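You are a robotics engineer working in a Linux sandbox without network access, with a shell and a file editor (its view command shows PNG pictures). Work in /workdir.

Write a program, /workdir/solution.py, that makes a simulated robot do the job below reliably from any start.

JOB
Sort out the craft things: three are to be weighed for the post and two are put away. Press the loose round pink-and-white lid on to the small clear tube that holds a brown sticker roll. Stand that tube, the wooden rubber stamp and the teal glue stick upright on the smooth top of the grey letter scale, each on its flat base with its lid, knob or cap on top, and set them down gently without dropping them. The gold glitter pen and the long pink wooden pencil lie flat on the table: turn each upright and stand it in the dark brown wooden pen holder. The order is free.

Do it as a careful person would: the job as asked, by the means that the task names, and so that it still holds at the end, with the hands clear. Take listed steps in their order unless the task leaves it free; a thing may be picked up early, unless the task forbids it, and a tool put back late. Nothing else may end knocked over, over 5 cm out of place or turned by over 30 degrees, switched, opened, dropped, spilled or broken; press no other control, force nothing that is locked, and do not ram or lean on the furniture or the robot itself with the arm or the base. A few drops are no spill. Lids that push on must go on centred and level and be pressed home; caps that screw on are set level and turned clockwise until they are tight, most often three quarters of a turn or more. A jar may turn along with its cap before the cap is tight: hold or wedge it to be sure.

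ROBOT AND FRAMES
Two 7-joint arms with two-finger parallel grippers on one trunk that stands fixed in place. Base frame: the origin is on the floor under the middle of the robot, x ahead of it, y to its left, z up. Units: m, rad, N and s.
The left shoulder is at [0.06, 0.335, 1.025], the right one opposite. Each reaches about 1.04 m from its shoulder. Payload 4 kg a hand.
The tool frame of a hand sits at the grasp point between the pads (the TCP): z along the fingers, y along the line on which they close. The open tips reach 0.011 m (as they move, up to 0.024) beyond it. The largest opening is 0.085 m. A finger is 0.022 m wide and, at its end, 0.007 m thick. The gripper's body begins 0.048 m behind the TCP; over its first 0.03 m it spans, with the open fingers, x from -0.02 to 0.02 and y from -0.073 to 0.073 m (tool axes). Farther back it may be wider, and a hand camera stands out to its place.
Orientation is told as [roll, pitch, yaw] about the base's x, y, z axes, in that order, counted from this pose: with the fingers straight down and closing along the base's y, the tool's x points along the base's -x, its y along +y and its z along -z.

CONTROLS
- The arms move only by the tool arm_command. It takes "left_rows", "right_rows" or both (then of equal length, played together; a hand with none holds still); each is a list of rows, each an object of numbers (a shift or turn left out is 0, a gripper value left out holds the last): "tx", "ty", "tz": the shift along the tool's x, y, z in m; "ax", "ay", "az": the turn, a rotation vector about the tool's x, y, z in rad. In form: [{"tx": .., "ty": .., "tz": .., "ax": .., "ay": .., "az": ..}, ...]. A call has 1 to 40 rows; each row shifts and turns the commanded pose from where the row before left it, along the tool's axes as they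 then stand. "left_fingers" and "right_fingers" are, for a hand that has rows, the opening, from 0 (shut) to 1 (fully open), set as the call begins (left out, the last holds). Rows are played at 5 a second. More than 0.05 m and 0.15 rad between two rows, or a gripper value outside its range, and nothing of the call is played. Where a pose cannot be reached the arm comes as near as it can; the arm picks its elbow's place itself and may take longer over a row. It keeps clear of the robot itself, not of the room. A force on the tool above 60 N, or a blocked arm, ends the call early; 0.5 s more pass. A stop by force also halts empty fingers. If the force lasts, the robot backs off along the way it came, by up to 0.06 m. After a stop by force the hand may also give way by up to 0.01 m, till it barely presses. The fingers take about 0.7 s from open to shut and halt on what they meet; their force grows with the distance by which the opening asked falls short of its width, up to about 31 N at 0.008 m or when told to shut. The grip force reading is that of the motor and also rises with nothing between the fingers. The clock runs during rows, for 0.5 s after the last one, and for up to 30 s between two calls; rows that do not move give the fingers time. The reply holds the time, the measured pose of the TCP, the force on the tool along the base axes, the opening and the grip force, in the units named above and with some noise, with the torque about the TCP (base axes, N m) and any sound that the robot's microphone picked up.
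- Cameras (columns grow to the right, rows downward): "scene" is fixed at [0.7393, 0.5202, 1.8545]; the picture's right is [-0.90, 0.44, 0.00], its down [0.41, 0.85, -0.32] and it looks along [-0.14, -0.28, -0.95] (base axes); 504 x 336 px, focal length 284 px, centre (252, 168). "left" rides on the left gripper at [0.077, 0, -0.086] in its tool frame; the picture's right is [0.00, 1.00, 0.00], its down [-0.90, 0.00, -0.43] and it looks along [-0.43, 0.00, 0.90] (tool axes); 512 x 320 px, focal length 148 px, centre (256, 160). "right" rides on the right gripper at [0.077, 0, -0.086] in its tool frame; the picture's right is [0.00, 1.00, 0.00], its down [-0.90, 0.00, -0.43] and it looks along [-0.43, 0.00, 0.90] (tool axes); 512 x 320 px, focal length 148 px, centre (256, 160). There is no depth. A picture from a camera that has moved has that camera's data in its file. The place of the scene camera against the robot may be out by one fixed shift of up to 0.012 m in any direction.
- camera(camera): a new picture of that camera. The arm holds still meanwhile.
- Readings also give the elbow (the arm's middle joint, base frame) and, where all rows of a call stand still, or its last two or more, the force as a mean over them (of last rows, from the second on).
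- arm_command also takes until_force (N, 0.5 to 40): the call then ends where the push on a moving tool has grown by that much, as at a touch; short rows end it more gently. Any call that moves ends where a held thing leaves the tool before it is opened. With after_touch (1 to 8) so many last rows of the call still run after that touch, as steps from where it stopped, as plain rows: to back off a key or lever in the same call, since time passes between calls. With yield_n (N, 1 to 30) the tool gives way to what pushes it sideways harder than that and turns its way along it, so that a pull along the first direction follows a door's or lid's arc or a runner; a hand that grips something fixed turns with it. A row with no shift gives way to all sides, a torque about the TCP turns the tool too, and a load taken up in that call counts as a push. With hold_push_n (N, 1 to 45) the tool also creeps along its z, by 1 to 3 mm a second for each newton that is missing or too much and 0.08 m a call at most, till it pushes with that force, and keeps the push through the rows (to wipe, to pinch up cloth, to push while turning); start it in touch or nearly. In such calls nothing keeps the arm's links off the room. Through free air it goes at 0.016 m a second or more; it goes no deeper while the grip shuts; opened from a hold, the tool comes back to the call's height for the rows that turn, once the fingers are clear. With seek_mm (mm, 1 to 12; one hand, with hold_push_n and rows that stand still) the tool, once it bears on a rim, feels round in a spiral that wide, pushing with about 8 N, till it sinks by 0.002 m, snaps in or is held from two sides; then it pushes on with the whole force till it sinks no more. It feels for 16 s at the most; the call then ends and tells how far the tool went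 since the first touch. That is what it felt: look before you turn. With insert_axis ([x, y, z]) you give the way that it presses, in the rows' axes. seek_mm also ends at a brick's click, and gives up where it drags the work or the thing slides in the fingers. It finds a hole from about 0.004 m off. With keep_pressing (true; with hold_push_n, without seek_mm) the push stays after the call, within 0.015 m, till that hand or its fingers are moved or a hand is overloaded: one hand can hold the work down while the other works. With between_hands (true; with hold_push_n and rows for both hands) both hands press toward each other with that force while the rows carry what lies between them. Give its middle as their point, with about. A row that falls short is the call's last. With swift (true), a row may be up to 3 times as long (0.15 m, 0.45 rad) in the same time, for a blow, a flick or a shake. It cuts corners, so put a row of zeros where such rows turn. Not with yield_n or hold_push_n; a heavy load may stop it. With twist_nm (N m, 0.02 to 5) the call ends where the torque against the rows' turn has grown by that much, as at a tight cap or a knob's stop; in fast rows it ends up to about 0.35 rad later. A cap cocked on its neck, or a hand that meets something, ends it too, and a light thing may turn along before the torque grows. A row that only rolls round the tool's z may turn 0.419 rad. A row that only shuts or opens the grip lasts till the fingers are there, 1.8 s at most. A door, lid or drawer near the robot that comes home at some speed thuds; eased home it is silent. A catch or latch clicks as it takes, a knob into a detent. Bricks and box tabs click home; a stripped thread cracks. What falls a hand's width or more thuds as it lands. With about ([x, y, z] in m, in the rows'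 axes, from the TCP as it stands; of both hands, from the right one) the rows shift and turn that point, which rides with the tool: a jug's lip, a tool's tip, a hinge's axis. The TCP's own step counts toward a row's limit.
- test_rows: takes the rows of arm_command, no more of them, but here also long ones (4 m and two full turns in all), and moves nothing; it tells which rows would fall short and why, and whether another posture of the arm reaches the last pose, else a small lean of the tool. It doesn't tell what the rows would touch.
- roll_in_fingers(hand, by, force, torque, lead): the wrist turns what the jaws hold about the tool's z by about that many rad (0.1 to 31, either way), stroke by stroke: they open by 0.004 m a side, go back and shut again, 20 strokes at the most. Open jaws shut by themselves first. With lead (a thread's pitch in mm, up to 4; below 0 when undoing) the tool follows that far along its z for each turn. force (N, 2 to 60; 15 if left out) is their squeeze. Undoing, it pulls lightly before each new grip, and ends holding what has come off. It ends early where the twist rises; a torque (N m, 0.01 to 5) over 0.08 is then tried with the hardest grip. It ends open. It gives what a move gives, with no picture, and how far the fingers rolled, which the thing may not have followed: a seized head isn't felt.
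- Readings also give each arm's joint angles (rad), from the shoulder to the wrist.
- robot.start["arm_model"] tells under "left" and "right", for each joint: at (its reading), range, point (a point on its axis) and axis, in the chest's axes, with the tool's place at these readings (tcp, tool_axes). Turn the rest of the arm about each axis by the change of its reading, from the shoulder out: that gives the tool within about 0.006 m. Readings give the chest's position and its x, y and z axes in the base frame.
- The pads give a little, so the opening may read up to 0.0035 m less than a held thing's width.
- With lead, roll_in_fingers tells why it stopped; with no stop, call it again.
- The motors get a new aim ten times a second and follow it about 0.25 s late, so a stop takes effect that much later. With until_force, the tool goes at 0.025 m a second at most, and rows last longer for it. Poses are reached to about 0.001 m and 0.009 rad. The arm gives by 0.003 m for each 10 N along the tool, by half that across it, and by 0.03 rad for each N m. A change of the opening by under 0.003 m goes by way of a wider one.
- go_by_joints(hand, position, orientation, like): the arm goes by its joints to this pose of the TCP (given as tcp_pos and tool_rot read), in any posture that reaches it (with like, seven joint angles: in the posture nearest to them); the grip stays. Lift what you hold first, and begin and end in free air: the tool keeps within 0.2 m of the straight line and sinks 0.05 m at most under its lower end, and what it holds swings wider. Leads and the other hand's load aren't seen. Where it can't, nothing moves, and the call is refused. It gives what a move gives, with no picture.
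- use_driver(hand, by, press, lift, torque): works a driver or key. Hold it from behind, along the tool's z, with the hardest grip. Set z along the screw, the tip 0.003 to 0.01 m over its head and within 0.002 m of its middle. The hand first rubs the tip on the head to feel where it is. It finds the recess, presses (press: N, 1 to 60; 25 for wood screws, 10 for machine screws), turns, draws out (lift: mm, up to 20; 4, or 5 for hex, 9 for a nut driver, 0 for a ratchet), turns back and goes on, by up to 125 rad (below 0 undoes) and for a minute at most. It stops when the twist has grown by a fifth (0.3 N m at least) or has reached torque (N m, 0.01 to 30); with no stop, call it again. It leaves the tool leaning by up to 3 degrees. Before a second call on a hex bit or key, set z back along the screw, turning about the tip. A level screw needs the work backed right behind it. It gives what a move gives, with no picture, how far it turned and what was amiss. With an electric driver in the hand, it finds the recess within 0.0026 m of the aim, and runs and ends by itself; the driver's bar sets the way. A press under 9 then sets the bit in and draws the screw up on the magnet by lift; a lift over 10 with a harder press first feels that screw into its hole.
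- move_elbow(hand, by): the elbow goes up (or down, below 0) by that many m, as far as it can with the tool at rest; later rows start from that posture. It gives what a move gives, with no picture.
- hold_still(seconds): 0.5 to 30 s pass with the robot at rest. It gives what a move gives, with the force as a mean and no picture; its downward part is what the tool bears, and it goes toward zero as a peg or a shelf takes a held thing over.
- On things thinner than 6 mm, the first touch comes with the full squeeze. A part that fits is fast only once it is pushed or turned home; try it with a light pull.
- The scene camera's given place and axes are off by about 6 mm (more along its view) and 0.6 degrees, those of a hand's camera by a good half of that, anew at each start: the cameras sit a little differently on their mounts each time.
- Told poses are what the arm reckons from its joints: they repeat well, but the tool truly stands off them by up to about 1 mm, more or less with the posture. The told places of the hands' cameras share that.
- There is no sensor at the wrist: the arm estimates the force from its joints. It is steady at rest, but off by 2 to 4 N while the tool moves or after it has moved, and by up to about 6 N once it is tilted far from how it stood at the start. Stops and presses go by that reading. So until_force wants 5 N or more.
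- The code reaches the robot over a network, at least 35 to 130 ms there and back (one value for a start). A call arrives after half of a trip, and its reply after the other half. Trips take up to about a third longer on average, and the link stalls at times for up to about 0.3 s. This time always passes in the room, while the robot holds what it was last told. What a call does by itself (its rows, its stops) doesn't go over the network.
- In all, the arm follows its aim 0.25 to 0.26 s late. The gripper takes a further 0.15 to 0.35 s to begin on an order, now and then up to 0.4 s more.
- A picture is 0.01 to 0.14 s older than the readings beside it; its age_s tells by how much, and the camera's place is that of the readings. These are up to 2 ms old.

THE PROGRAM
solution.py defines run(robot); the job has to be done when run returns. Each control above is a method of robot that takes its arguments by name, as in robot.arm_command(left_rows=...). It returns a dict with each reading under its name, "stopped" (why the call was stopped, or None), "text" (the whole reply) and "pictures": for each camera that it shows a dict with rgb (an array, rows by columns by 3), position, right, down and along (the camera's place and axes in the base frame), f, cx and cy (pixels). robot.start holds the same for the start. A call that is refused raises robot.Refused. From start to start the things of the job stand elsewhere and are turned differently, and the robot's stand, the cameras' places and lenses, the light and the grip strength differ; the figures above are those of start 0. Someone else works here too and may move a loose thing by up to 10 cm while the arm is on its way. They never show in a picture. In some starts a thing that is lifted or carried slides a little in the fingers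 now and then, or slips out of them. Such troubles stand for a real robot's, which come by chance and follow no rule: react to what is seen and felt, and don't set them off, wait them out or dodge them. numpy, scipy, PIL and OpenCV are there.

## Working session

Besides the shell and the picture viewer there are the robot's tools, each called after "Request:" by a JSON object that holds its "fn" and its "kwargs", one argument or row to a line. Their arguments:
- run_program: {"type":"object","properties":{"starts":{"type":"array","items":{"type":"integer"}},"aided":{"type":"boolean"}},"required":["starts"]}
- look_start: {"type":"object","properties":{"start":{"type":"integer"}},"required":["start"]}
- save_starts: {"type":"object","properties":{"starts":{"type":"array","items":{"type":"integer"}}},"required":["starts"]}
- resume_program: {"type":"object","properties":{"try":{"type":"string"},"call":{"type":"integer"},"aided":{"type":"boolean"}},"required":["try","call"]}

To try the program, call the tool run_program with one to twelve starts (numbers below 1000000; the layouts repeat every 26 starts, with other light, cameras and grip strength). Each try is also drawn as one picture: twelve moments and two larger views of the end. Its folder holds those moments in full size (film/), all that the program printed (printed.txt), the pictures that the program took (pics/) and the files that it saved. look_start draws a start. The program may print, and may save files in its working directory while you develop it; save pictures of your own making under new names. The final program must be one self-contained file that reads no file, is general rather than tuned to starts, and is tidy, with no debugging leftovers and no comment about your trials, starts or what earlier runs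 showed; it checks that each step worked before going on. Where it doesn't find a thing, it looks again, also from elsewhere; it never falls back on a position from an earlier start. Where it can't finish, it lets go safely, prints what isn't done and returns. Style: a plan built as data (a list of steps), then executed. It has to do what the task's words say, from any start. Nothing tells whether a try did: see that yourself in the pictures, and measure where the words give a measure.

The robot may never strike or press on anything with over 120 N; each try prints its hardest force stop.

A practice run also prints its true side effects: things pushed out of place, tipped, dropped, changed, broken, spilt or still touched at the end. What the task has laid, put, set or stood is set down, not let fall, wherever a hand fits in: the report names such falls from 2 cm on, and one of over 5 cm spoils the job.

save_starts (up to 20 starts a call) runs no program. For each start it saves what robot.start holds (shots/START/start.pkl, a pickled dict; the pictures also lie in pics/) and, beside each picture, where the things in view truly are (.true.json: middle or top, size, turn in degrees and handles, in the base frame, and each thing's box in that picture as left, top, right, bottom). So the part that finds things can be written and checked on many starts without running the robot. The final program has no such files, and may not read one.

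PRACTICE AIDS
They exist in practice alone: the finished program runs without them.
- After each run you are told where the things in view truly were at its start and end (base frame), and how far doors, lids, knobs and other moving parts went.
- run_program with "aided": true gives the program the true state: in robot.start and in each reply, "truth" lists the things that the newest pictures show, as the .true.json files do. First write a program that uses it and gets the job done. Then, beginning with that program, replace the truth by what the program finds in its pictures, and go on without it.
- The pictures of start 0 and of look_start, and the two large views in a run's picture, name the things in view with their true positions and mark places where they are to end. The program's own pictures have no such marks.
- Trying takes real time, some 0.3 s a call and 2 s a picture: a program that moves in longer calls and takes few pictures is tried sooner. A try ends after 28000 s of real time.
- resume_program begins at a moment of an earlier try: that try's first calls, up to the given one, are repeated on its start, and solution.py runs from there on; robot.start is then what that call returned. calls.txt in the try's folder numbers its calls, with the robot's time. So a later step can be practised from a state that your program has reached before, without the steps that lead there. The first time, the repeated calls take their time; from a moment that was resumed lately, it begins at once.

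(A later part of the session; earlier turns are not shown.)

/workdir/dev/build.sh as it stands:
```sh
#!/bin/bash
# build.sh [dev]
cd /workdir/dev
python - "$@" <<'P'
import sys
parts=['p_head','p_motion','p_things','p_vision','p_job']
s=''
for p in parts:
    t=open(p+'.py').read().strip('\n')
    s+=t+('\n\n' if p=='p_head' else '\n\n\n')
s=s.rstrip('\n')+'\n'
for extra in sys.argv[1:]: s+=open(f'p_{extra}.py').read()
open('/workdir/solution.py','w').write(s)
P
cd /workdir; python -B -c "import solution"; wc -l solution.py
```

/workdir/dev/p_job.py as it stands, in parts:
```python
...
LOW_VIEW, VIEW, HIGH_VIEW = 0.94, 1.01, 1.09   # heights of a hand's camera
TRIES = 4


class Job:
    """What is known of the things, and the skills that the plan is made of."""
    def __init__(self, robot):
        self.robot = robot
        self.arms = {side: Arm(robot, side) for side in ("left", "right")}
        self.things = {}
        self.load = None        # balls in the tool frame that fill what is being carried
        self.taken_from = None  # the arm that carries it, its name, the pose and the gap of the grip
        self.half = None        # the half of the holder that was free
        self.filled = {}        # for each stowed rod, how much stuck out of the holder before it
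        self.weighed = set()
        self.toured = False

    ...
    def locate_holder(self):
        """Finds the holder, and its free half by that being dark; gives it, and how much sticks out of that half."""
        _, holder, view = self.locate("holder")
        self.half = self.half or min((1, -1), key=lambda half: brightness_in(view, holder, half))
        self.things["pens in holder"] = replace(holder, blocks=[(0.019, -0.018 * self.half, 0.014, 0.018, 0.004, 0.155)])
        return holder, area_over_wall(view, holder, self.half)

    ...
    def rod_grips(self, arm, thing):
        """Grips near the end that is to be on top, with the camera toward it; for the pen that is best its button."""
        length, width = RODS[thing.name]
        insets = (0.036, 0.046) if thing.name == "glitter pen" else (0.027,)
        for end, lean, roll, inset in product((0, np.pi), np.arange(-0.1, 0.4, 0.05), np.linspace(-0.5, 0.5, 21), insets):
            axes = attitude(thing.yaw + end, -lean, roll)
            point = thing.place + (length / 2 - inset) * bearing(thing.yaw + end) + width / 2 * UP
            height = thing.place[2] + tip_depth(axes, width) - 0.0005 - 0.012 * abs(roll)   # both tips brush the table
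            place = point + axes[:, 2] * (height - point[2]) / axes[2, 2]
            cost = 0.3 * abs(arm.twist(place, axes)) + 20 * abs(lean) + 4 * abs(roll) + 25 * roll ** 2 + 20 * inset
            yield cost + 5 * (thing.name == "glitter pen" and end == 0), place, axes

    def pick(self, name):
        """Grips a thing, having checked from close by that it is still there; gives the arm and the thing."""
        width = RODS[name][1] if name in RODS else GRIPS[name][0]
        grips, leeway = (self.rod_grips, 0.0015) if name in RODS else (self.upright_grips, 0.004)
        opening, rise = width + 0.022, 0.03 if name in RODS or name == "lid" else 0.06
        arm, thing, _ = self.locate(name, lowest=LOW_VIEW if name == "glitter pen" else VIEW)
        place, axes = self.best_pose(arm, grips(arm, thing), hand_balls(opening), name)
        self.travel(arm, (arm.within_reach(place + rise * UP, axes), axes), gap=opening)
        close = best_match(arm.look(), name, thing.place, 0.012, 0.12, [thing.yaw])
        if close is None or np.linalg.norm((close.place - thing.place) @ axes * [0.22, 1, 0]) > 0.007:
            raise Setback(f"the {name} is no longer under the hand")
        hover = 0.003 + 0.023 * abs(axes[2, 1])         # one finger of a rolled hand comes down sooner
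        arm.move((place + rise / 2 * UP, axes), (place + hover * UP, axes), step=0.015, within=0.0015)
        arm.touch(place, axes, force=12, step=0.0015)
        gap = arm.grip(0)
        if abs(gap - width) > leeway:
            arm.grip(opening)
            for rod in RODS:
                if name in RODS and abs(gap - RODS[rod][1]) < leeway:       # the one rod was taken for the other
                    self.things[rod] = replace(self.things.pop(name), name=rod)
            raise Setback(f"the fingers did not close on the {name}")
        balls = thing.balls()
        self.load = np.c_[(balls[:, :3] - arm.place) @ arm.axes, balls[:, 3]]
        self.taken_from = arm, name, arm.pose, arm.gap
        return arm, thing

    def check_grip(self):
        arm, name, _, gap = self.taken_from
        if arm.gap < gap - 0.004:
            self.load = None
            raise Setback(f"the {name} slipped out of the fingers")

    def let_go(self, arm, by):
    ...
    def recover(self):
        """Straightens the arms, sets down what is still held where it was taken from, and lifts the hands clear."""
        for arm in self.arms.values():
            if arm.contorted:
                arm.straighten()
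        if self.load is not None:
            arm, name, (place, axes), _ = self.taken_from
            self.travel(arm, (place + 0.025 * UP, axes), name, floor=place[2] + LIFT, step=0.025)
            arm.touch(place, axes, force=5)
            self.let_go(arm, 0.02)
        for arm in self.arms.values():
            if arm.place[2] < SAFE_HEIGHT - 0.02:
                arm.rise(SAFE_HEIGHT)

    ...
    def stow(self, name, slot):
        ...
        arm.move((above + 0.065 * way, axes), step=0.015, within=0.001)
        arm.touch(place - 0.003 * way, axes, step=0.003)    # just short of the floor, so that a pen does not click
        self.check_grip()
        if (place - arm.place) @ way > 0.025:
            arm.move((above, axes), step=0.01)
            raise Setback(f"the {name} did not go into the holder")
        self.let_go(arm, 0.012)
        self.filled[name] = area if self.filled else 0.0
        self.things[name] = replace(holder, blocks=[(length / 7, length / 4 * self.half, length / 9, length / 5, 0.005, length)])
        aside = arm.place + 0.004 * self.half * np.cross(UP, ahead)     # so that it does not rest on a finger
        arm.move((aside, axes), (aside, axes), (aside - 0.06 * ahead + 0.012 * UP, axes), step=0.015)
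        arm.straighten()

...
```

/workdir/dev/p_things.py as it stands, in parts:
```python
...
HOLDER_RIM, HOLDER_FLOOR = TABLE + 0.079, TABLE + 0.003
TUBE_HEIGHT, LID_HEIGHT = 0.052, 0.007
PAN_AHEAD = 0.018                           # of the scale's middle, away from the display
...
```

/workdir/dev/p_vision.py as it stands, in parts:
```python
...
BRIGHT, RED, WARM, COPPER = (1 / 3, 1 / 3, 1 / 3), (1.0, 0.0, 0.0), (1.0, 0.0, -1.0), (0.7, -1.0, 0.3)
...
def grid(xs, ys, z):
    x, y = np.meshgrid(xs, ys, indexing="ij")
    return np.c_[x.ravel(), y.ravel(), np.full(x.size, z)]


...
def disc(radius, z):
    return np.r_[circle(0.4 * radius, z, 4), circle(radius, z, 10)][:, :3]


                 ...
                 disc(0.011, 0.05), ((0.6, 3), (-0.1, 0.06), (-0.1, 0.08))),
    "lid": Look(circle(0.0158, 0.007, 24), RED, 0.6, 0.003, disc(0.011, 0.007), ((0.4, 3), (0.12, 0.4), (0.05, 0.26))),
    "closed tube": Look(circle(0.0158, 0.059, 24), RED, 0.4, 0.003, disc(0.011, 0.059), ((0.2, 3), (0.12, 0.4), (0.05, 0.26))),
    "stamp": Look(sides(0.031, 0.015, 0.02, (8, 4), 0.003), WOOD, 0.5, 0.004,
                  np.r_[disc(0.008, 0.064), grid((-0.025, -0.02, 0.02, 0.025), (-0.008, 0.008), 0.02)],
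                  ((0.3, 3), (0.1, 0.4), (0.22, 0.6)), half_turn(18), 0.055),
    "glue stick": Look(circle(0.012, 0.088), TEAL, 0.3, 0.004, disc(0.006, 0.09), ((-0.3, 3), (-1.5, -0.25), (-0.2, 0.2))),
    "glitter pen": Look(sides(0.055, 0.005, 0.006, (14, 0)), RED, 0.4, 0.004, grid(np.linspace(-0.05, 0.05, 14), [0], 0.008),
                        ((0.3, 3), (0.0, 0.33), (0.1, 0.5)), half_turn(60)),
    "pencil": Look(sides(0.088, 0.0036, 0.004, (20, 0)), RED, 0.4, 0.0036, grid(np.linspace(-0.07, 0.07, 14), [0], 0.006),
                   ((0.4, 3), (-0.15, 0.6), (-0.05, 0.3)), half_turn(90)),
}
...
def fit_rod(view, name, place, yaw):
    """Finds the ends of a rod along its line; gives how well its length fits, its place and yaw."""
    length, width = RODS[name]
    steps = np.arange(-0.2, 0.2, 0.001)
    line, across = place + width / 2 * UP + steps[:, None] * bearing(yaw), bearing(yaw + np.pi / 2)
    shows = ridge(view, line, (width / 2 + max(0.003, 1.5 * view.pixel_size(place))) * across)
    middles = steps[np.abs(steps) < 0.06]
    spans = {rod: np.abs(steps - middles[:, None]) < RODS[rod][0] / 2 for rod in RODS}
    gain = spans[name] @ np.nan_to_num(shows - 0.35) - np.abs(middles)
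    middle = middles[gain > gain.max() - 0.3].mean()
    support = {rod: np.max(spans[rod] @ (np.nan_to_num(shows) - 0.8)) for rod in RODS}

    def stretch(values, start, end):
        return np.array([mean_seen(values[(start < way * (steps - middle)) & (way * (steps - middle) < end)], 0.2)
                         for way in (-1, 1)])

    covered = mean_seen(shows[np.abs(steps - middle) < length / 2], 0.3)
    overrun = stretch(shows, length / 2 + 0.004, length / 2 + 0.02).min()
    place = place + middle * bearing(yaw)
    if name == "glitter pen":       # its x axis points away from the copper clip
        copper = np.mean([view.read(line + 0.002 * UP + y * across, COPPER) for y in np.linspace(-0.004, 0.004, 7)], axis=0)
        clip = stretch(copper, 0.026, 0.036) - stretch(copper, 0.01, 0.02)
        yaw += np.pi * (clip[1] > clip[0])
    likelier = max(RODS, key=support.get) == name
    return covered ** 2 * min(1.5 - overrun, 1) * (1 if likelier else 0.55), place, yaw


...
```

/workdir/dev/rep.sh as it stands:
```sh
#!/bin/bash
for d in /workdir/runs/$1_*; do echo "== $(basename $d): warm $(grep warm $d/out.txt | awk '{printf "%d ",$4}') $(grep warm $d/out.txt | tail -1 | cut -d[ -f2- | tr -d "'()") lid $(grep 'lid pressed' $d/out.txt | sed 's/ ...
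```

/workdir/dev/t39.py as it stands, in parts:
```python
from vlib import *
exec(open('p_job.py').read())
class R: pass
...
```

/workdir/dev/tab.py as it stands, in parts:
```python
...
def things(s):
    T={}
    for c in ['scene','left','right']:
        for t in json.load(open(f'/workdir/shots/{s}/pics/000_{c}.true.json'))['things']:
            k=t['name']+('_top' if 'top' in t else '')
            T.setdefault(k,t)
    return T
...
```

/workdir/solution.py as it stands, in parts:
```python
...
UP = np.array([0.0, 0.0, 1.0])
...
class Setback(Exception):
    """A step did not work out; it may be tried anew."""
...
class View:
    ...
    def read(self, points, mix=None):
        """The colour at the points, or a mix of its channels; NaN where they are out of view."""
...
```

```bash
cd /workdir; dev/rep.sh 035 20; grep -h "pencil check\|pen check" runs/035_*/out.txt | awk 'NR%3==0' | cut -c1-120
```

```text
== 035_start16: warm 0 0 435 449 815 834 840  gli, [7, 29, 32], 83, -168.0, pen, [18, 17, 57], 77, 10.0, cha, [8, -8, 39], 74, -155.0] lid  [ 1.  0. 29.] 
== 035_start22: warm 0 0 1 437 450 826 832 834  gli, [7, 29, 32], 83, -168.0, pen, [17, 15, 58], 80, 10.0, cha, [8, -9, 39], 74, -159.0] lid  [ 0.  1. 29.] 
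 165.6 #33 MOVED glitter pen [0.728, -0.449, 0.756] [0.721, -0.39, 0.756] 0 ('pick<stow', 'glitter pen')
stand the glitter pen in the holder: the glitter pen is no longer under the hand
 170.1 #34 MOVED glitter pen [0.721, -0.39, 0.756] [0.72, -0.378, 0.756] 0 ('locate<stow', 'holder')
== 035_start30: warm 0 0 463 472 861 867 861  gli, [7, 28, 32], 83, -167.0, pen, [18, 16, 57], 78, 13.0, cha, [8, -9, 39], 74, -157.0] lid  [ 0.  0. 30.] 
== 035_start40: warm 0 0 465 464 834 813 806  gli, [7, 29, 32], 83, -169.0, pen, [17, 17, 58], 79, -169.0, cha, [8, -9, 39], 74, -159.0] lid  [ 1.  1. 29.] 
 124.5 #27 unseen closed tube gripped 0.0331
 126.7 #28 unseen closed tube check 0.0331
 128.7 #29 unseen closed tube check 0.0331
 132.2 #30 unseen closed tube check 0.0331
 143.7 #33 BADLOC glitter pen right [-1.6  3.2] -0.1
== 035_start42: warm 0 0 451 470 830 845 827  gli, [6, 29, 32], 83, -168.0, pen, [17, 15, 57], 80, 10.0, cha, [8, -9, 39], 74, -157.0] lid  [ 0.  0. 29.] 
== 035_start45: warm 0 0 385 386 404 768 767 770  gli, [10, 27, 40], 83, 12.0, pen, [18, 16, 57], 74, 12.0, cha, [8, -9, 39], 74, -159.0] lid  [ 0.  0. 29.] 
 217.0 #41 MOVED pencil [0.652, 0.338, 0.754] [0.675, 0.3, 0.753] 31 ('pick<stow', 'pencil')
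stand the pencil in the holder: the pencil is no longer under the hand
 226.2 #42 MOVED pencil [0.675, 0.3, 0.753] [0.689, 0.28, 0.753] 30 ('locate<stow', 'holder')
 216.7 #38 held glitter pen check gap 0.0104 [-45.3   0.   18.5] [0.734, -0.172, 0.821] tilt 83
 279.0 #46 held pencil check gap 0.0068 [-73.2   0.9  20.9] [0.739, -0.182, 0.848] tilt 81
 201.6 #42 held glitter pen check gap 0.0104 [-44.3   0.3  17.6] [0.736, -0.221, 0.822] tilt 83
 254.9 #50 held pencil check gap 0.0068 [-71.5   0.4  19.7] [0.746, -0.235, 0.85] tilt 82
 186.0 #38 held glitter pen check gap 0.0104 [-42.3  -0.7  17.9] [0.735, -0.272, 0.824] tilt 83
 247.2 #46 held pencil check gap 0.0069 [-70.7  -0.   20.5] [0.743, -0.284, 0.849] tilt 81
 178.0 #38 held glitter pen check gap 0.0104 [-40.    0.2  16.5] [0.736, -0.221, 0.825] tilt 83
 236.9 #46 held pencil check gap 0.0068 [-68.2  -0.3  20.1] [0.745, -0.233, 0.851] tilt 82
 209.6 #38 held glitter pen check gap 0.0105 [-44.1  -0.   18.5] [0.734, -0.172, 0.821] tilt 83
 271.9 #46 held pencil check gap 0.0067 [-71.3   1.7  22.3] [0.74, -0.185, 0.849] tilt 83
 180.9 #38 held glitter pen check gap 0.0103 [-31.4  -0.   18. ] [0.788, -0.224, 0.832] tilt 83
 263.8 #50 held pencil check gap 0.0076 [-74.1  -1.1  20.5] [0.796, -0.235, 0.848] tilt 77
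```

```bash
cd /workdir; grep -B3 SLID runs/012_start23/out.txt runs/016_start29/out.txt runs/019_start40/out.txt -h | cut -c1-130; dev/build.sh; python - <<'E'
import ast,collections,re
src=open('/workdir/solution.py').read(); t=ast.parse(src)
defs=set()
for n in ast.walk(t):
    if isinstance(n,(ast.FunctionDef,ast.ClassDef)): defs.add(n.name)
    if isinstance(n,ast.Name) and isinstance(n.ctx,ast.Store): defs.add(n.id)
    if isinstance(n,ast.Attribute) and isinstance(n.ctx,ast.Store): defs.add(n.attr)
    if isinstance(n,ast.alias): defs.add((n.asname or n.name))
use=collections.Counter()
for n in ast.walk(t):
    if isinstance(n,ast.Name) and isinstance(n.ctx,ast.Load): use[n.id]+=1
    if isinstance(n,ast.Attribute) and isinstance(n.ctx,ast.Load): use[n.attr]+=1
print('unused',[d for d in defs if not use[d]])
for f in ast.walk(t):
    if isinstance(f,ast.FunctionDef):
        st={n.id for n in ast.walk(f) if isinstance(n,ast.Name) and isinstance(n.ctx,ast.Store)}|{a.arg for a in f.args.args}
        ld={n.id for n in ast.walk(f) if isinstance(n,ast.Name) and isinstance(n.ctx,ast.Load)}
        if st-ld-{'_','self'}: print(f.name,st-ld)
print([ (i+1,len(l)) for i,l in enumerate(src.splitlines()) if len(l)>120])
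E
```

```text
 132.6 #26 loc pencil left [ 0.6 -0.1] -0.8
 144.1 #28 held pencil gripped gap 0.0068 [-61.    0.7  20.5] [0.754, 0.326, 0.754] tilt 1
 145.6 #29 held pencil check gap 0.0068 [-61.8   1.2  20.1] [0.755, 0.327, 0.785] tilt 1
 157.1 #30 SLID pencil check gap 0.0068 [-61.3  -2.5  20.8] [0.773, -0.216, 0.952] tilt 85
--
  94.2 #20 held glitter pen gripped gap 0.0102 [-39.9   1.4  24. ] [0.49, -0.185, 0.756] tilt 0
  95.6 #21 held glitter pen check gap 0.0102 [-39.4   1.1  23.6] [0.49, -0.186, 0.786] tilt 0
 105.7 #22 held glitter pen check gap 0.0109 [-42.   -0.5  22.9] [0.657, -0.212, 0.981] tilt 98
 113.4 #23 SLID glitter pen check gap 0.0109 [-42.6   0.6  22.4] [0.678, -0.222, 0.824] tilt 98
--
 107.0 #21 loc glitter pen right [-0.7  2.6] -3.0
 116.1 #23 held glitter pen gripped gap 0.0108 [-41.1   0.7  23.5] [0.688, -0.383, 0.756] tilt 0
 117.5 #24 held glitter pen check gap 0.0108 [-41.4   0.6  23.4] [0.688, -0.384, 0.787] tilt 0
 128.1 #25 SLID glitter pen check gap 0.0104 [-41.1  -2.5  23.3] [0.7, -0.209, 0.981] tilt 100
1015 solution.py
unused ['LID_HEIGHT', '__init__', '_', 'run']
[(450, 127), (454, 123), (455, 125), (457, 122), (559, 124), (740, 121), (798, 122), (895, 129)]
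```

```bash
cd /workdir/dev; python - <<'E'
def rep(f,a,b):
    s=open(f).read(); assert s.count(a)==1,(a,s.count(a)); open(f,'w').write(s.replace(a,b))
rep('p_things.py','TUBE_HEIGHT, LID_HEIGHT = 0.052, 0.007','TUBE_HEIGHT = 0.052')
rep('p_vision.py','''RED, 0.4, 0.003, disc(0.011, 0.059), ((0.2, 3), (0.12, 0.4), (0.05, 0.26))),''','''RED, 0.4, 0.003,
                        disc(0.011, 0.059), ((0.2, 3), (0.12, 0.4), (0.05, 0.26))),''')
rep('p_vision.py','''RED, 0.6, 0.003, disc(0.011, 0.007), ((0.4, 3)''','''RED, 0.6, 0.003,
                disc(0.011, 0.007), ((0.4, 3)''')
rep('p_vision.py','''TEAL, 0.3, 0.004, disc(0.006, 0.09), (''','''TEAL, 0.3, 0.004,
                       disc(0.006, 0.09), (''')
rep('p_vision.py','''RED, 0.4, 0.004, grid(np.linspace(-0.05, 0.05, 14), [0], 0.008),''','''RED, 0.4, 0.004,
                        grid(np.linspace(-0.05, 0.05, 14), [0], 0.008),''')
rep('p_vision.py','''RED, 0.4, 0.0036, grid(np.linspace(-0.07, 0.07, 14), [0], 0.006),''','''RED, 0.4, 0.0036,
                   grid(np.linspace(-0.07, 0.07, 14), [0], 0.006),''')
rep('p_vision.py','''        copper = np.mean([view.read(line + 0.002 * UP + y * across, COPPER) for y in np.linspace(-0.004, 0.004, 7)], axis=0)
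''','''        lines = line + 0.002 * UP + np.linspace(-0.004, 0.004, 7)[:, None, None] * across
        copper = view.read(lines, COPPER).mean(0)
''')
rep('p_job.py','''        self.things["pens in holder"] = replace(holder, blocks=[(0.019, -0.018 * self.half, 0.014, 0.018, 0.004, 0.155)])
''','''        room = (0.019, -0.018 * self.half, 0.014, 0.018, 0.004, 0.155)
        self.things["pens in holder"] = replace(holder, blocks=[room])
''')
rep('p_job.py','''        for end, lean, roll, inset in product((0, np.pi), np.arange(-0.1, 0.4, 0.05), np.linspace(-0.5, 0.5, 21), insets):
''','''        leans, rolls = np.linspace(-0.1, 0.4, 11), np.linspace(-0.5, 0.5, 21)
        for end, lean, roll, inset in product((0, np.pi), leans, rolls, insets):
''')
rep('p_job.py','''        self.things[name] = replace(holder, blocks=[(length / 7, length / 4 * self.half, length / 9, length / 5, 0.005, length)])
''','''        room = (length / 7, length / 4 * self.half, length / 9, length / 5, 0.005, length)
        self.things[name] = replace(holder, blocks=[room])
''')
rep('p_job.py','''    def check_grip(self):
        arm, name, _, gap = self.taken_from
        if arm.gap < gap - 0.004:
            self.load = None
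            raise Setback(f"the {name} slipped out of the fingers")
''','''    def holding(self):
        """Whether what was picked up last is still between the fingers."""
        if self.load is not None and self.grasp.arm.gap < self.grasp.gap - 0.003:
            self.load = None
        return self.load is not None

    def check_grip(self):
        if not self.holding():
            raise Setback(f"the {self.grasp.name} slipped out of the fingers")
''')
rep('p_job.py','''        if self.load is not None:
            arm, name, (place, axes), _ = self.taken_from
''','''        if self.holding():
            arm, name, (place, axes), _ = self.grasp
''')
rep('p_job.py','self.taken_from = arm, name, arm.pose, arm.gap','self.grasp = Grasp(arm, name, arm.pose, arm.gap)')
rep('p_job.py','''        self.taken_from = None  # the arm that carries it, its name, the pose and the gap of the grip
''','''        self.grasp = None       # how and where it was picked up
''')
rep('p_job.py','''TRIES = 4
''','''TRIES = 4

Grasp = namedtuple("Grasp", "arm name pose gap")
''')
s=open('p_log.py').read().replace('taken_from','grasp'); open('p_log.py','w').write(s)
E
./build.sh; cd ..; awk 'length>120' solution.py; sed -n 615,660p solution.py
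```

```text
1030 solution.py
    points = grid(np.linspace(-0.012, 0.012, 12), half * np.linspace(0.005, 0.032, 14), HOLDER_RIM - TABLE)
    return mean_seen(view.read(placed(holder.place[None], holder.yaw, points)[0], BRIGHT))


def area_over_wall(view, holder, half):
    """How much sticks out of a half of the holder over its far wall, in square metres."""
    points = grid(np.arange(0.023, 0.05, 0.001), half * np.arange(0.012, 0.065, 0.001), HOLDER_RIM - TABLE)
    colours = view.read(placed(holder.place[None], holder.yaw, points)[0])
    return 1e-6 * np.sum(np.isfinite(colours[:, 0]) & ~is_table(colours))


# ---------------------------------------------------------------- the job

SAFE_HEIGHT = 0.90          # a TCP this high passes over all that stands on the table or the scale
LIFT = 0.034                # upright things are carried this far over the table
DESK = np.array([0.68, 0.05, TABLE])        # the middle of what the arms reach of the table
LOW_VIEW, VIEW, HIGH_VIEW = 0.94, 1.01, 1.09   # heights of a hand's camera
TRIES = 4

Grasp = namedtuple("Grasp", "arm name pose gap")


class Job:
    """What is known of the things, and the skills that the plan is made of."""

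    def __init__(self, robot):
        self.robot = robot
        self.arms = {side: Arm(robot, side) for side in ("left", "right")}
        self.things = {}
        self.load = None        # balls in the tool frame that fill what is being carried
        self.grasp = None       # how and where it was picked up
        self.half = None        # the half of the holder that was free
        self.filled = {}        # for each stowed rod, how much stuck out of the holder before it
        self.weighed = set()
        self.toured = False

    # ------------------------------------------------------------ getting about

    def others(self, *names):
        return [thing for name, thing in self.things.items() if name not in names]

    def body(self, gap):
        return hand_balls(gap) if self.load is None else np.vstack([hand_balls(gap), self.load])

    def take_arm(self, side):
        """The arm of this side, with the other one out of its way."""
```

Request:
{"fn": "run_program", "kwargs": {
  "starts": [46,47,48,49,50,51],
  "aided": false
}}

```text
start 46: the program ran to its end; ended at 362 s after 171 calls; force stops 0; side effects: none; picture: runs/036_start46/film.png
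truly, at the start (base frame, m): sticker tube middle [0.65, -0.07, 0.776], turned -90.0 degrees; rubber stamp middle [0.595, 0.354, 0.789], turned -108.0 degrees; letter scale pan top [0.698, 0.1, 0.768], turned -90.0 degrees; glue stick middle [0.547, 0.238, 0.798], turned -31.0 degrees; glitter pen middle [0.702, -0.325, 0.756], turned 114.0 degrees; pen holder top [0.73, -0.2, 0.753], turned -90.0 degrees; pencil middle [0.707, 0.52, 0.754], turned 94.0 degrees; book charm pen middle [0.738, -0.209, 0.828], turned -160.0 degrees; gel pen middle [0.74, -0.233, 0.824], turned 170.0 degrees; sticker roll middle [0.65, -0.07, 0.776], turned -90.0 degrees; pen holder middle [0.73, -0.2, 0.789], turned -90.0 degrees; letter scale tare button middle [0.594, 0.045, 0.769], slid to -0.0 (shut 0.0, open 0.002); letter scale middle [0.68, 0.1, 0.759], turned -90.0 degrees; sticker tube lid middle [0.75, -0.07, 0.753], turned -90.0 degrees
truly, at the end (base frame, m): sticker tube middle [0.699, 0.059, 0.794], turned -83.0 degrees; rubber stamp middle [0.725, 0.122, 0.807], turned -126.0 degrees; letter scale pan top [0.698, 0.1, 0.768], turned -90.0 degrees; glue stick middle [0.66, 0.13, 0.816], turned -40.0 degrees; glitter pen middle [0.737, -0.172, 0.821], turned -169.0 degrees; pen holder top [0.73, -0.2, 0.753], turned -90.0 degrees; pencil middle [0.748, -0.182, 0.846], turned 10.0 degrees
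truly, parts that move: letter scale tare button slides from 0 (shut) to 2 (open) mm: -0 at the start, -0 to -0 on the way, -0 at the end; stapler arm turns from 0 (shut) to 9 (open) degrees: -0 at the start, -0 to -0 on the way, -0 at the end; pen button slides from 0 (shut) to 4 (open) mm: -0 at the start, -0 to -0 on the way, -0 at the end
The job is done.

start 47: the program ran to its end; ended at 351 s after 167 calls; force stops 0; side effects: none; picture: runs/036_start47/film.png
truly, at the start (base frame, m): sticker tube middle [0.6, -0.12, 0.776], turned -90.0 degrees; rubber stamp middle [0.742, 0.405, 0.789], turned 78.0 degrees; letter scale pan top [0.648, 0.05, 0.768], turned -90.0 degrees; glue stick middle [0.629, 0.341, 0.798], turned 43.0 degrees; glitter pen middle [0.48, -0.439, 0.756], turned -90.0 degrees; pen holder top [0.68, -0.25, 0.753], turned -90.0 degrees; pencil middle [0.723, 0.552, 0.754], turned -134.0 degrees; sticker roll middle [0.6, -0.12, 0.776], turned -90.0 degrees; book charm pen middle [0.688, -0.26, 0.828], turned -160.0 degrees; letter scale tare button middle [0.544, -0.005, 0.769], slid to -0.0 (shut 0.0, open 0.002); gel pen middle [0.69, -0.283, 0.824], turned 170.0 degrees; pen holder middle [0.68, -0.25, 0.789], turned -90.0 degrees; sticker tube lid middle [0.7, -0.12, 0.753], turned -90.0 degrees; letter scale middle [0.63, 0.05, 0.759], turned -90.0 degrees; wrapped craft mat middle [0.831, -0.139, 0.751], turned -91.0 degrees; bear sticky note pack middle [0.826, -0.23, 0.752], turned -90.0 degrees
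truly, at the end (base frame, m): sticker tube middle [0.647, 0.009, 0.794], turned -81.0 degrees; rubber stamp middle [0.675, 0.072, 0.807], turned 49.0 degrees; letter scale pan top [0.648, 0.05, 0.768], turned -90.0 degrees; glue stick middle [0.61, 0.08, 0.816], turned 17.0 degrees; glitter pen middle [0.69, -0.219, 0.83], turned 19.0 degrees; pen holder top [0.68, -0.25, 0.753], turned -90.0 degrees; pencil middle [0.698, -0.236, 0.846], turned 9.0 degrees
truly, parts that move: letter scale tare button slides from 0 (shut) to 2 (open) mm: -0 at the start, -0 to -0 on the way, -0 at the end; pen button slides from 0 (shut) to 4 (open) mm: -0 at the start, -0 to -0 on the way, -0 at the end; stapler arm turns from 0 (shut) to 9 (open) degrees: -0 at the start, -0 to -0 on the way, -0 at the end
The job is done.

start 48: the program ran to its end; ended at 345 s after 165 calls; force stops 0; side effects: none; picture: runs/036_start48/film.png
truly, at the start (base frame, m): sticker tube middle [0.65, -0.12, 0.776], turned -90.0 degrees; rubber stamp middle [0.729, 0.237, 0.789], turned -73.0 degrees; letter scale pan top [0.698, 0.05, 0.768], turned -90.0 degrees; glue stick middle [0.774, 0.316, 0.798], turned -142.0 degrees; glitter pen middle [0.728, -0.449, 0.756], turned 144.0 degrees; pen holder top [0.73, -0.25, 0.753], turned -90.0 degrees; pencil middle [0.609, 0.337, 0.754], turned 33.0 degrees; sticker roll middle [0.65, -0.12, 0.776], turned -90.0 degrees; letter scale tare button middle [0.594, -0.005, 0.769], slid to -0.0 (shut 0.0, open 0.002); book charm pen middle [0.738, -0.26, 0.828], turned -160.0 degrees; gel pen middle [0.74, -0.283, 0.824], turned 170.0 degrees; pen holder middle [0.73, -0.25, 0.789], turned -90.0 degrees; sticker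 tube lid middle [0.75, -0.12, 0.753], turned -90.0 degrees; letter scale middle [0.68, 0.05, 0.759], turned -90.0 degrees; bear sticky note pack middle [0.876, -0.23, 0.752], turned -90.0 degrees; wrapped craft mat middle [0.881, -0.139, 0.751], turned -91.0 degrees
truly, at the end (base frame, m): sticker tube middle [0.699, 0.007, 0.794], turned -81.0 degrees; rubber stamp middle [0.725, 0.075, 0.807], turned -86.0 degrees; letter scale pan top [0.698, 0.05, 0.768], turned -90.0 degrees; glue stick middle [0.66, 0.08, 0.816], turned -164.0 degrees; glitter pen middle [0.737, -0.22, 0.821], turned -168.0 degrees; pen holder top [0.73, -0.25, 0.753], turned -90.0 degrees; pencil middle [0.748, -0.232, 0.846], turned 10.0 degrees
truly, parts that move: letter scale tare button slides from 0 (shut) to 2 (open) mm: -0 at the start, -0 to -0 on the way, -0 at the end; pen button slides from 0 (shut) to 4 (open) mm: -0 at the start, -0 to -0 on the way, -0 at the end
The job is done.

start 49: the program ran to its end; ended at 355 s after 169 calls; force stops 0; side effects: none; picture: runs/036_start49/film.png
truly, at the start (base frame, m): sticker tube middle [0.7, -0.12, 0.776], turned -90.0 degrees; rubber stamp middle [0.796, 0.433, 0.789], turned -40.0 degrees; letter scale pan top [0.748, 0.05, 0.768], turned -90.0 degrees; glue stick middle [0.6, 0.435, 0.798], turned -19.0 degrees; glitter pen middle [0.636, -0.388, 0.756], turned 88.0 degrees; pen holder top [0.78, -0.25, 0.753], turned -90.0 degrees; pencil middle [0.755, 0.325, 0.754], turned 22.0 degrees; letter scale tare button middle [0.644, -0.005, 0.769], slid to -0.0 (shut 0.0, open 0.002); sticker roll middle [0.7, -0.12, 0.776], turned -90.0 degrees; letter scale middle [0.73, 0.05, 0.759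], turned -90.0 degrees; book charm pen middle [0.788, -0.26, 0.828], turned -160.0 degrees
truly, at the end (base frame, m): sticker tube middle [0.748, 0.007, 0.794], turned -83.0 degrees; rubber stamp middle [0.775, 0.069, 0.807], turned -67.0 degrees; letter scale pan top [0.748, 0.05, 0.768], turned -90.0 degrees; glue stick middle [0.708, 0.078, 0.816], turned -50.0 degrees; glitter pen middle [0.785, -0.223, 0.821], turned -169.0 degrees; pen holder top [0.778, -0.25, 0.753], turned -88.0 degrees; pencil middle [0.796, -0.236, 0.846], turned -166.0 degrees
truly, parts that move: letter scale tare button slides from 0 (shut) to 2 (open) mm: -0 at the start, -0 to -0 on the way, -0 at the end; stapler arm turns from 0 (shut) to 9 (open) degrees: -0 at the start, -0 to -0 on the way, -0 at the end; pen button slides from 0 (shut) to 4 (open) mm: -0 at the start, -0 to -0 on the way, -0 at the end
The job is done.

start 50: the program ran to its end; ended at 372 s after 179 calls; force stops 0; side effects: none; picture: runs/036_start50/film.png
truly, at the start (base frame, m): sticker tube middle [0.65, -0.12, 0.776], turned -90.0 degrees; rubber stamp middle [0.58, 0.356, 0.789], turned -167.0 degrees; letter scale pan top [0.698, 0.05, 0.768], turned -90.0 degrees; glue stick middle [0.733, 0.346, 0.798], turned 66.0 degrees; glitter pen middle [0.63, -0.325, 0.756], turned -171.0 degrees; pen holder top [0.73, -0.25, 0.753], turned -90.0 degrees; pencil middle [0.766, 0.487, 0.754], turned 40.0 degrees; sticker roll middle [0.65, -0.12, 0.776], turned -90.0 degrees; book charm pen middle [0.738, -0.259, 0.828], turned -160.0 degrees; gel pen middle [0.74, -0.283, 0.824], turned 170.0 degrees; letter scale tare button middle [0.594, -0.005, 0.769], slid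 to -0.0 (shut 0.0, open 0.002); pen holder middle [0.73, -0.25, 0.789], turned -90.0 degrees; sticker tube lid middle [0.75, -0.12, 0.753], turned -90.0 degrees; letter scale middle [0.68, 0.05, 0.759], turned -90.0 degrees
truly, at the end (base frame, m): sticker tube middle [0.698, 0.008, 0.794], turned -82.0 degrees; rubber stamp middle [0.726, 0.072, 0.807], turned 170.0 degrees; letter scale pan top [0.698, 0.05, 0.768], turned -90.0 degrees; glue stick middle [0.661, 0.08, 0.816], turned 43.0 degrees; glitter pen middle [0.737, -0.221, 0.82], turned -167.0 degrees; pen holder top [0.73, -0.25, 0.753], turned -90.0 degrees; pencil middle [0.748, -0.232, 0.846], turned -168.0 degrees
truly, parts that move: letter scale tare button slides from 0 (shut) to 2 (open) mm: -0 at the start, -0 to -0 on the way, -0 at the end; stapler arm turns from 0 (shut) to 9 (open) degrees: -0 at the start, -0 to -0 on the way, -0 at the end; pen button slides from 0 (shut) to 4 (open) mm: -0 at the start, -0 to -0 on the way, -0 at the end
stand the pencil in the holder: the pencil is no longer under the hand
The job is done.

start 51: the program ran to its end; ended at 348 s after 166 calls; force stops 0; side effects: none; picture: runs/036_start51/film.png
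truly, at the start (base frame, m): sticker tube middle [0.6, -0.17, 0.776], turned -90.0 degrees; rubber stamp middle [0.513, 0.303, 0.789], turned 135.0 degrees; letter scale pan top [0.648, 0.0, 0.768], turned -90.0 degrees; glue stick middle [0.712, 0.359, 0.798], turned -3.0 degrees; glitter pen middle [0.549, -0.51, 0.756], turned -49.0 degrees; pen holder top [0.68, -0.3, 0.753], turned -90.0 degrees; pencil middle [0.592, 0.447, 0.754], turned -87.0 degrees; sticker roll middle [0.6, -0.17, 0.776], turned -90.0 degrees; book charm pen middle [0.688, -0.31, 0.828], turned -160.0 degrees; gel pen middle [0.69, -0.333, 0.824], turned 170.0 degrees; letter scale tare button middle [0.544, -0.055, 0.769], slid to -0.0 (shut 0.0, open 0.002); pen holder middle [0.68, -0.3, 0.789], turned -90.0 degrees; sticker tube lid middle [0.7, -0.17, 0.753], turned -90.0 degrees; letter scale middle [0.63, 0.0, 0.759], turned -90.0 degrees; wrapped craft mat middle [0.831, -0.189, 0.751], turned -91.0 degrees; bear sticky note pack middle [0.826, -0.28, 0.752], turned -90.0 degrees
truly, at the end (base frame, m): sticker tube middle [0.65, -0.043, 0.794], turned -81.0 degrees; rubber stamp middle [0.677, 0.02, 0.807], turned 113.0 degrees; letter scale pan top [0.648, 0.0, 0.768], turned -90.0 degrees; glue stick middle [0.612, 0.027, 0.816], turned -34.0 degrees; glitter pen middle [0.686, -0.273, 0.821], turned -167.0 degrees; pen holder top [0.679, -0.3, 0.753], turned -89.0 degrees; pencil middle [0.697, -0.286, 0.846], turned -170.0 degrees; gel pen middle [0.69, -0.333, 0.824], turned 170.0 degrees; book charm pen middle [0.687, -0.308, 0.828], turned -157.0 degrees
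truly, parts that move: letter scale tare button slides from 0 (shut) to 2 (open) mm: -0 at the start, -0 to -0 on the way, -0 at the end; pen button slides from 0 (shut) to 4 (open) mm: -0 at the start, -0 to -0 on the way, -0 at the end; stapler arm turns from 0 (shut) to 9 (open) degrees: -0 at the start, -0 to -0 on the way, -0 at the end
The job is done.
```

```bash
cd /workdir; cp solution.py dev/solution_v036.py; ls runs/036_start46 runs/036_start46/pics | tail -22 | tr '\n' ' '; cat > dev/ends.py <<'E'
import sys,glob,cv2,numpy as np
cols=[]
for d in sorted(glob.glob(f'/workdir/runs/{sys.argv[1]}_*')):
    f=sorted(glob.glob(d+'/pics/*.png')); a=[cv2.imread(f[k])[95:225,190:320] for k in (-5,-3)]
    c=np.vstack([cv2.resize(x,None,fx=1.8,fy=1.8,interpolation=cv2.INTER_CUBIC) for x in a])
    cv2.putText(c,d.split('start')[1],(3,16),0,0.6,(0,255,255),2); cols.append(c)
while len(cols)%6: cols.append(cols[0]*0)
cv2.imwrite('/workdir/dev/v.png',np.vstack([np.hstack(cols[i:i+6]) for i in range(0,len(cols),6)]))
E
python dev/ends.py 036
```

```text
163_left.json 163_left.png 174_left.json 174_left.png 176_left.json 176_left.png 178_left.json 178_left.png 180_left.json 180_left.png 191_left.json 191_left.png 193_left.json 193_left.png 197_right.json 197_right.png 199_right.json 199_right.png 202_left.json 202_left.png 204_left.json 204_left.png 
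```

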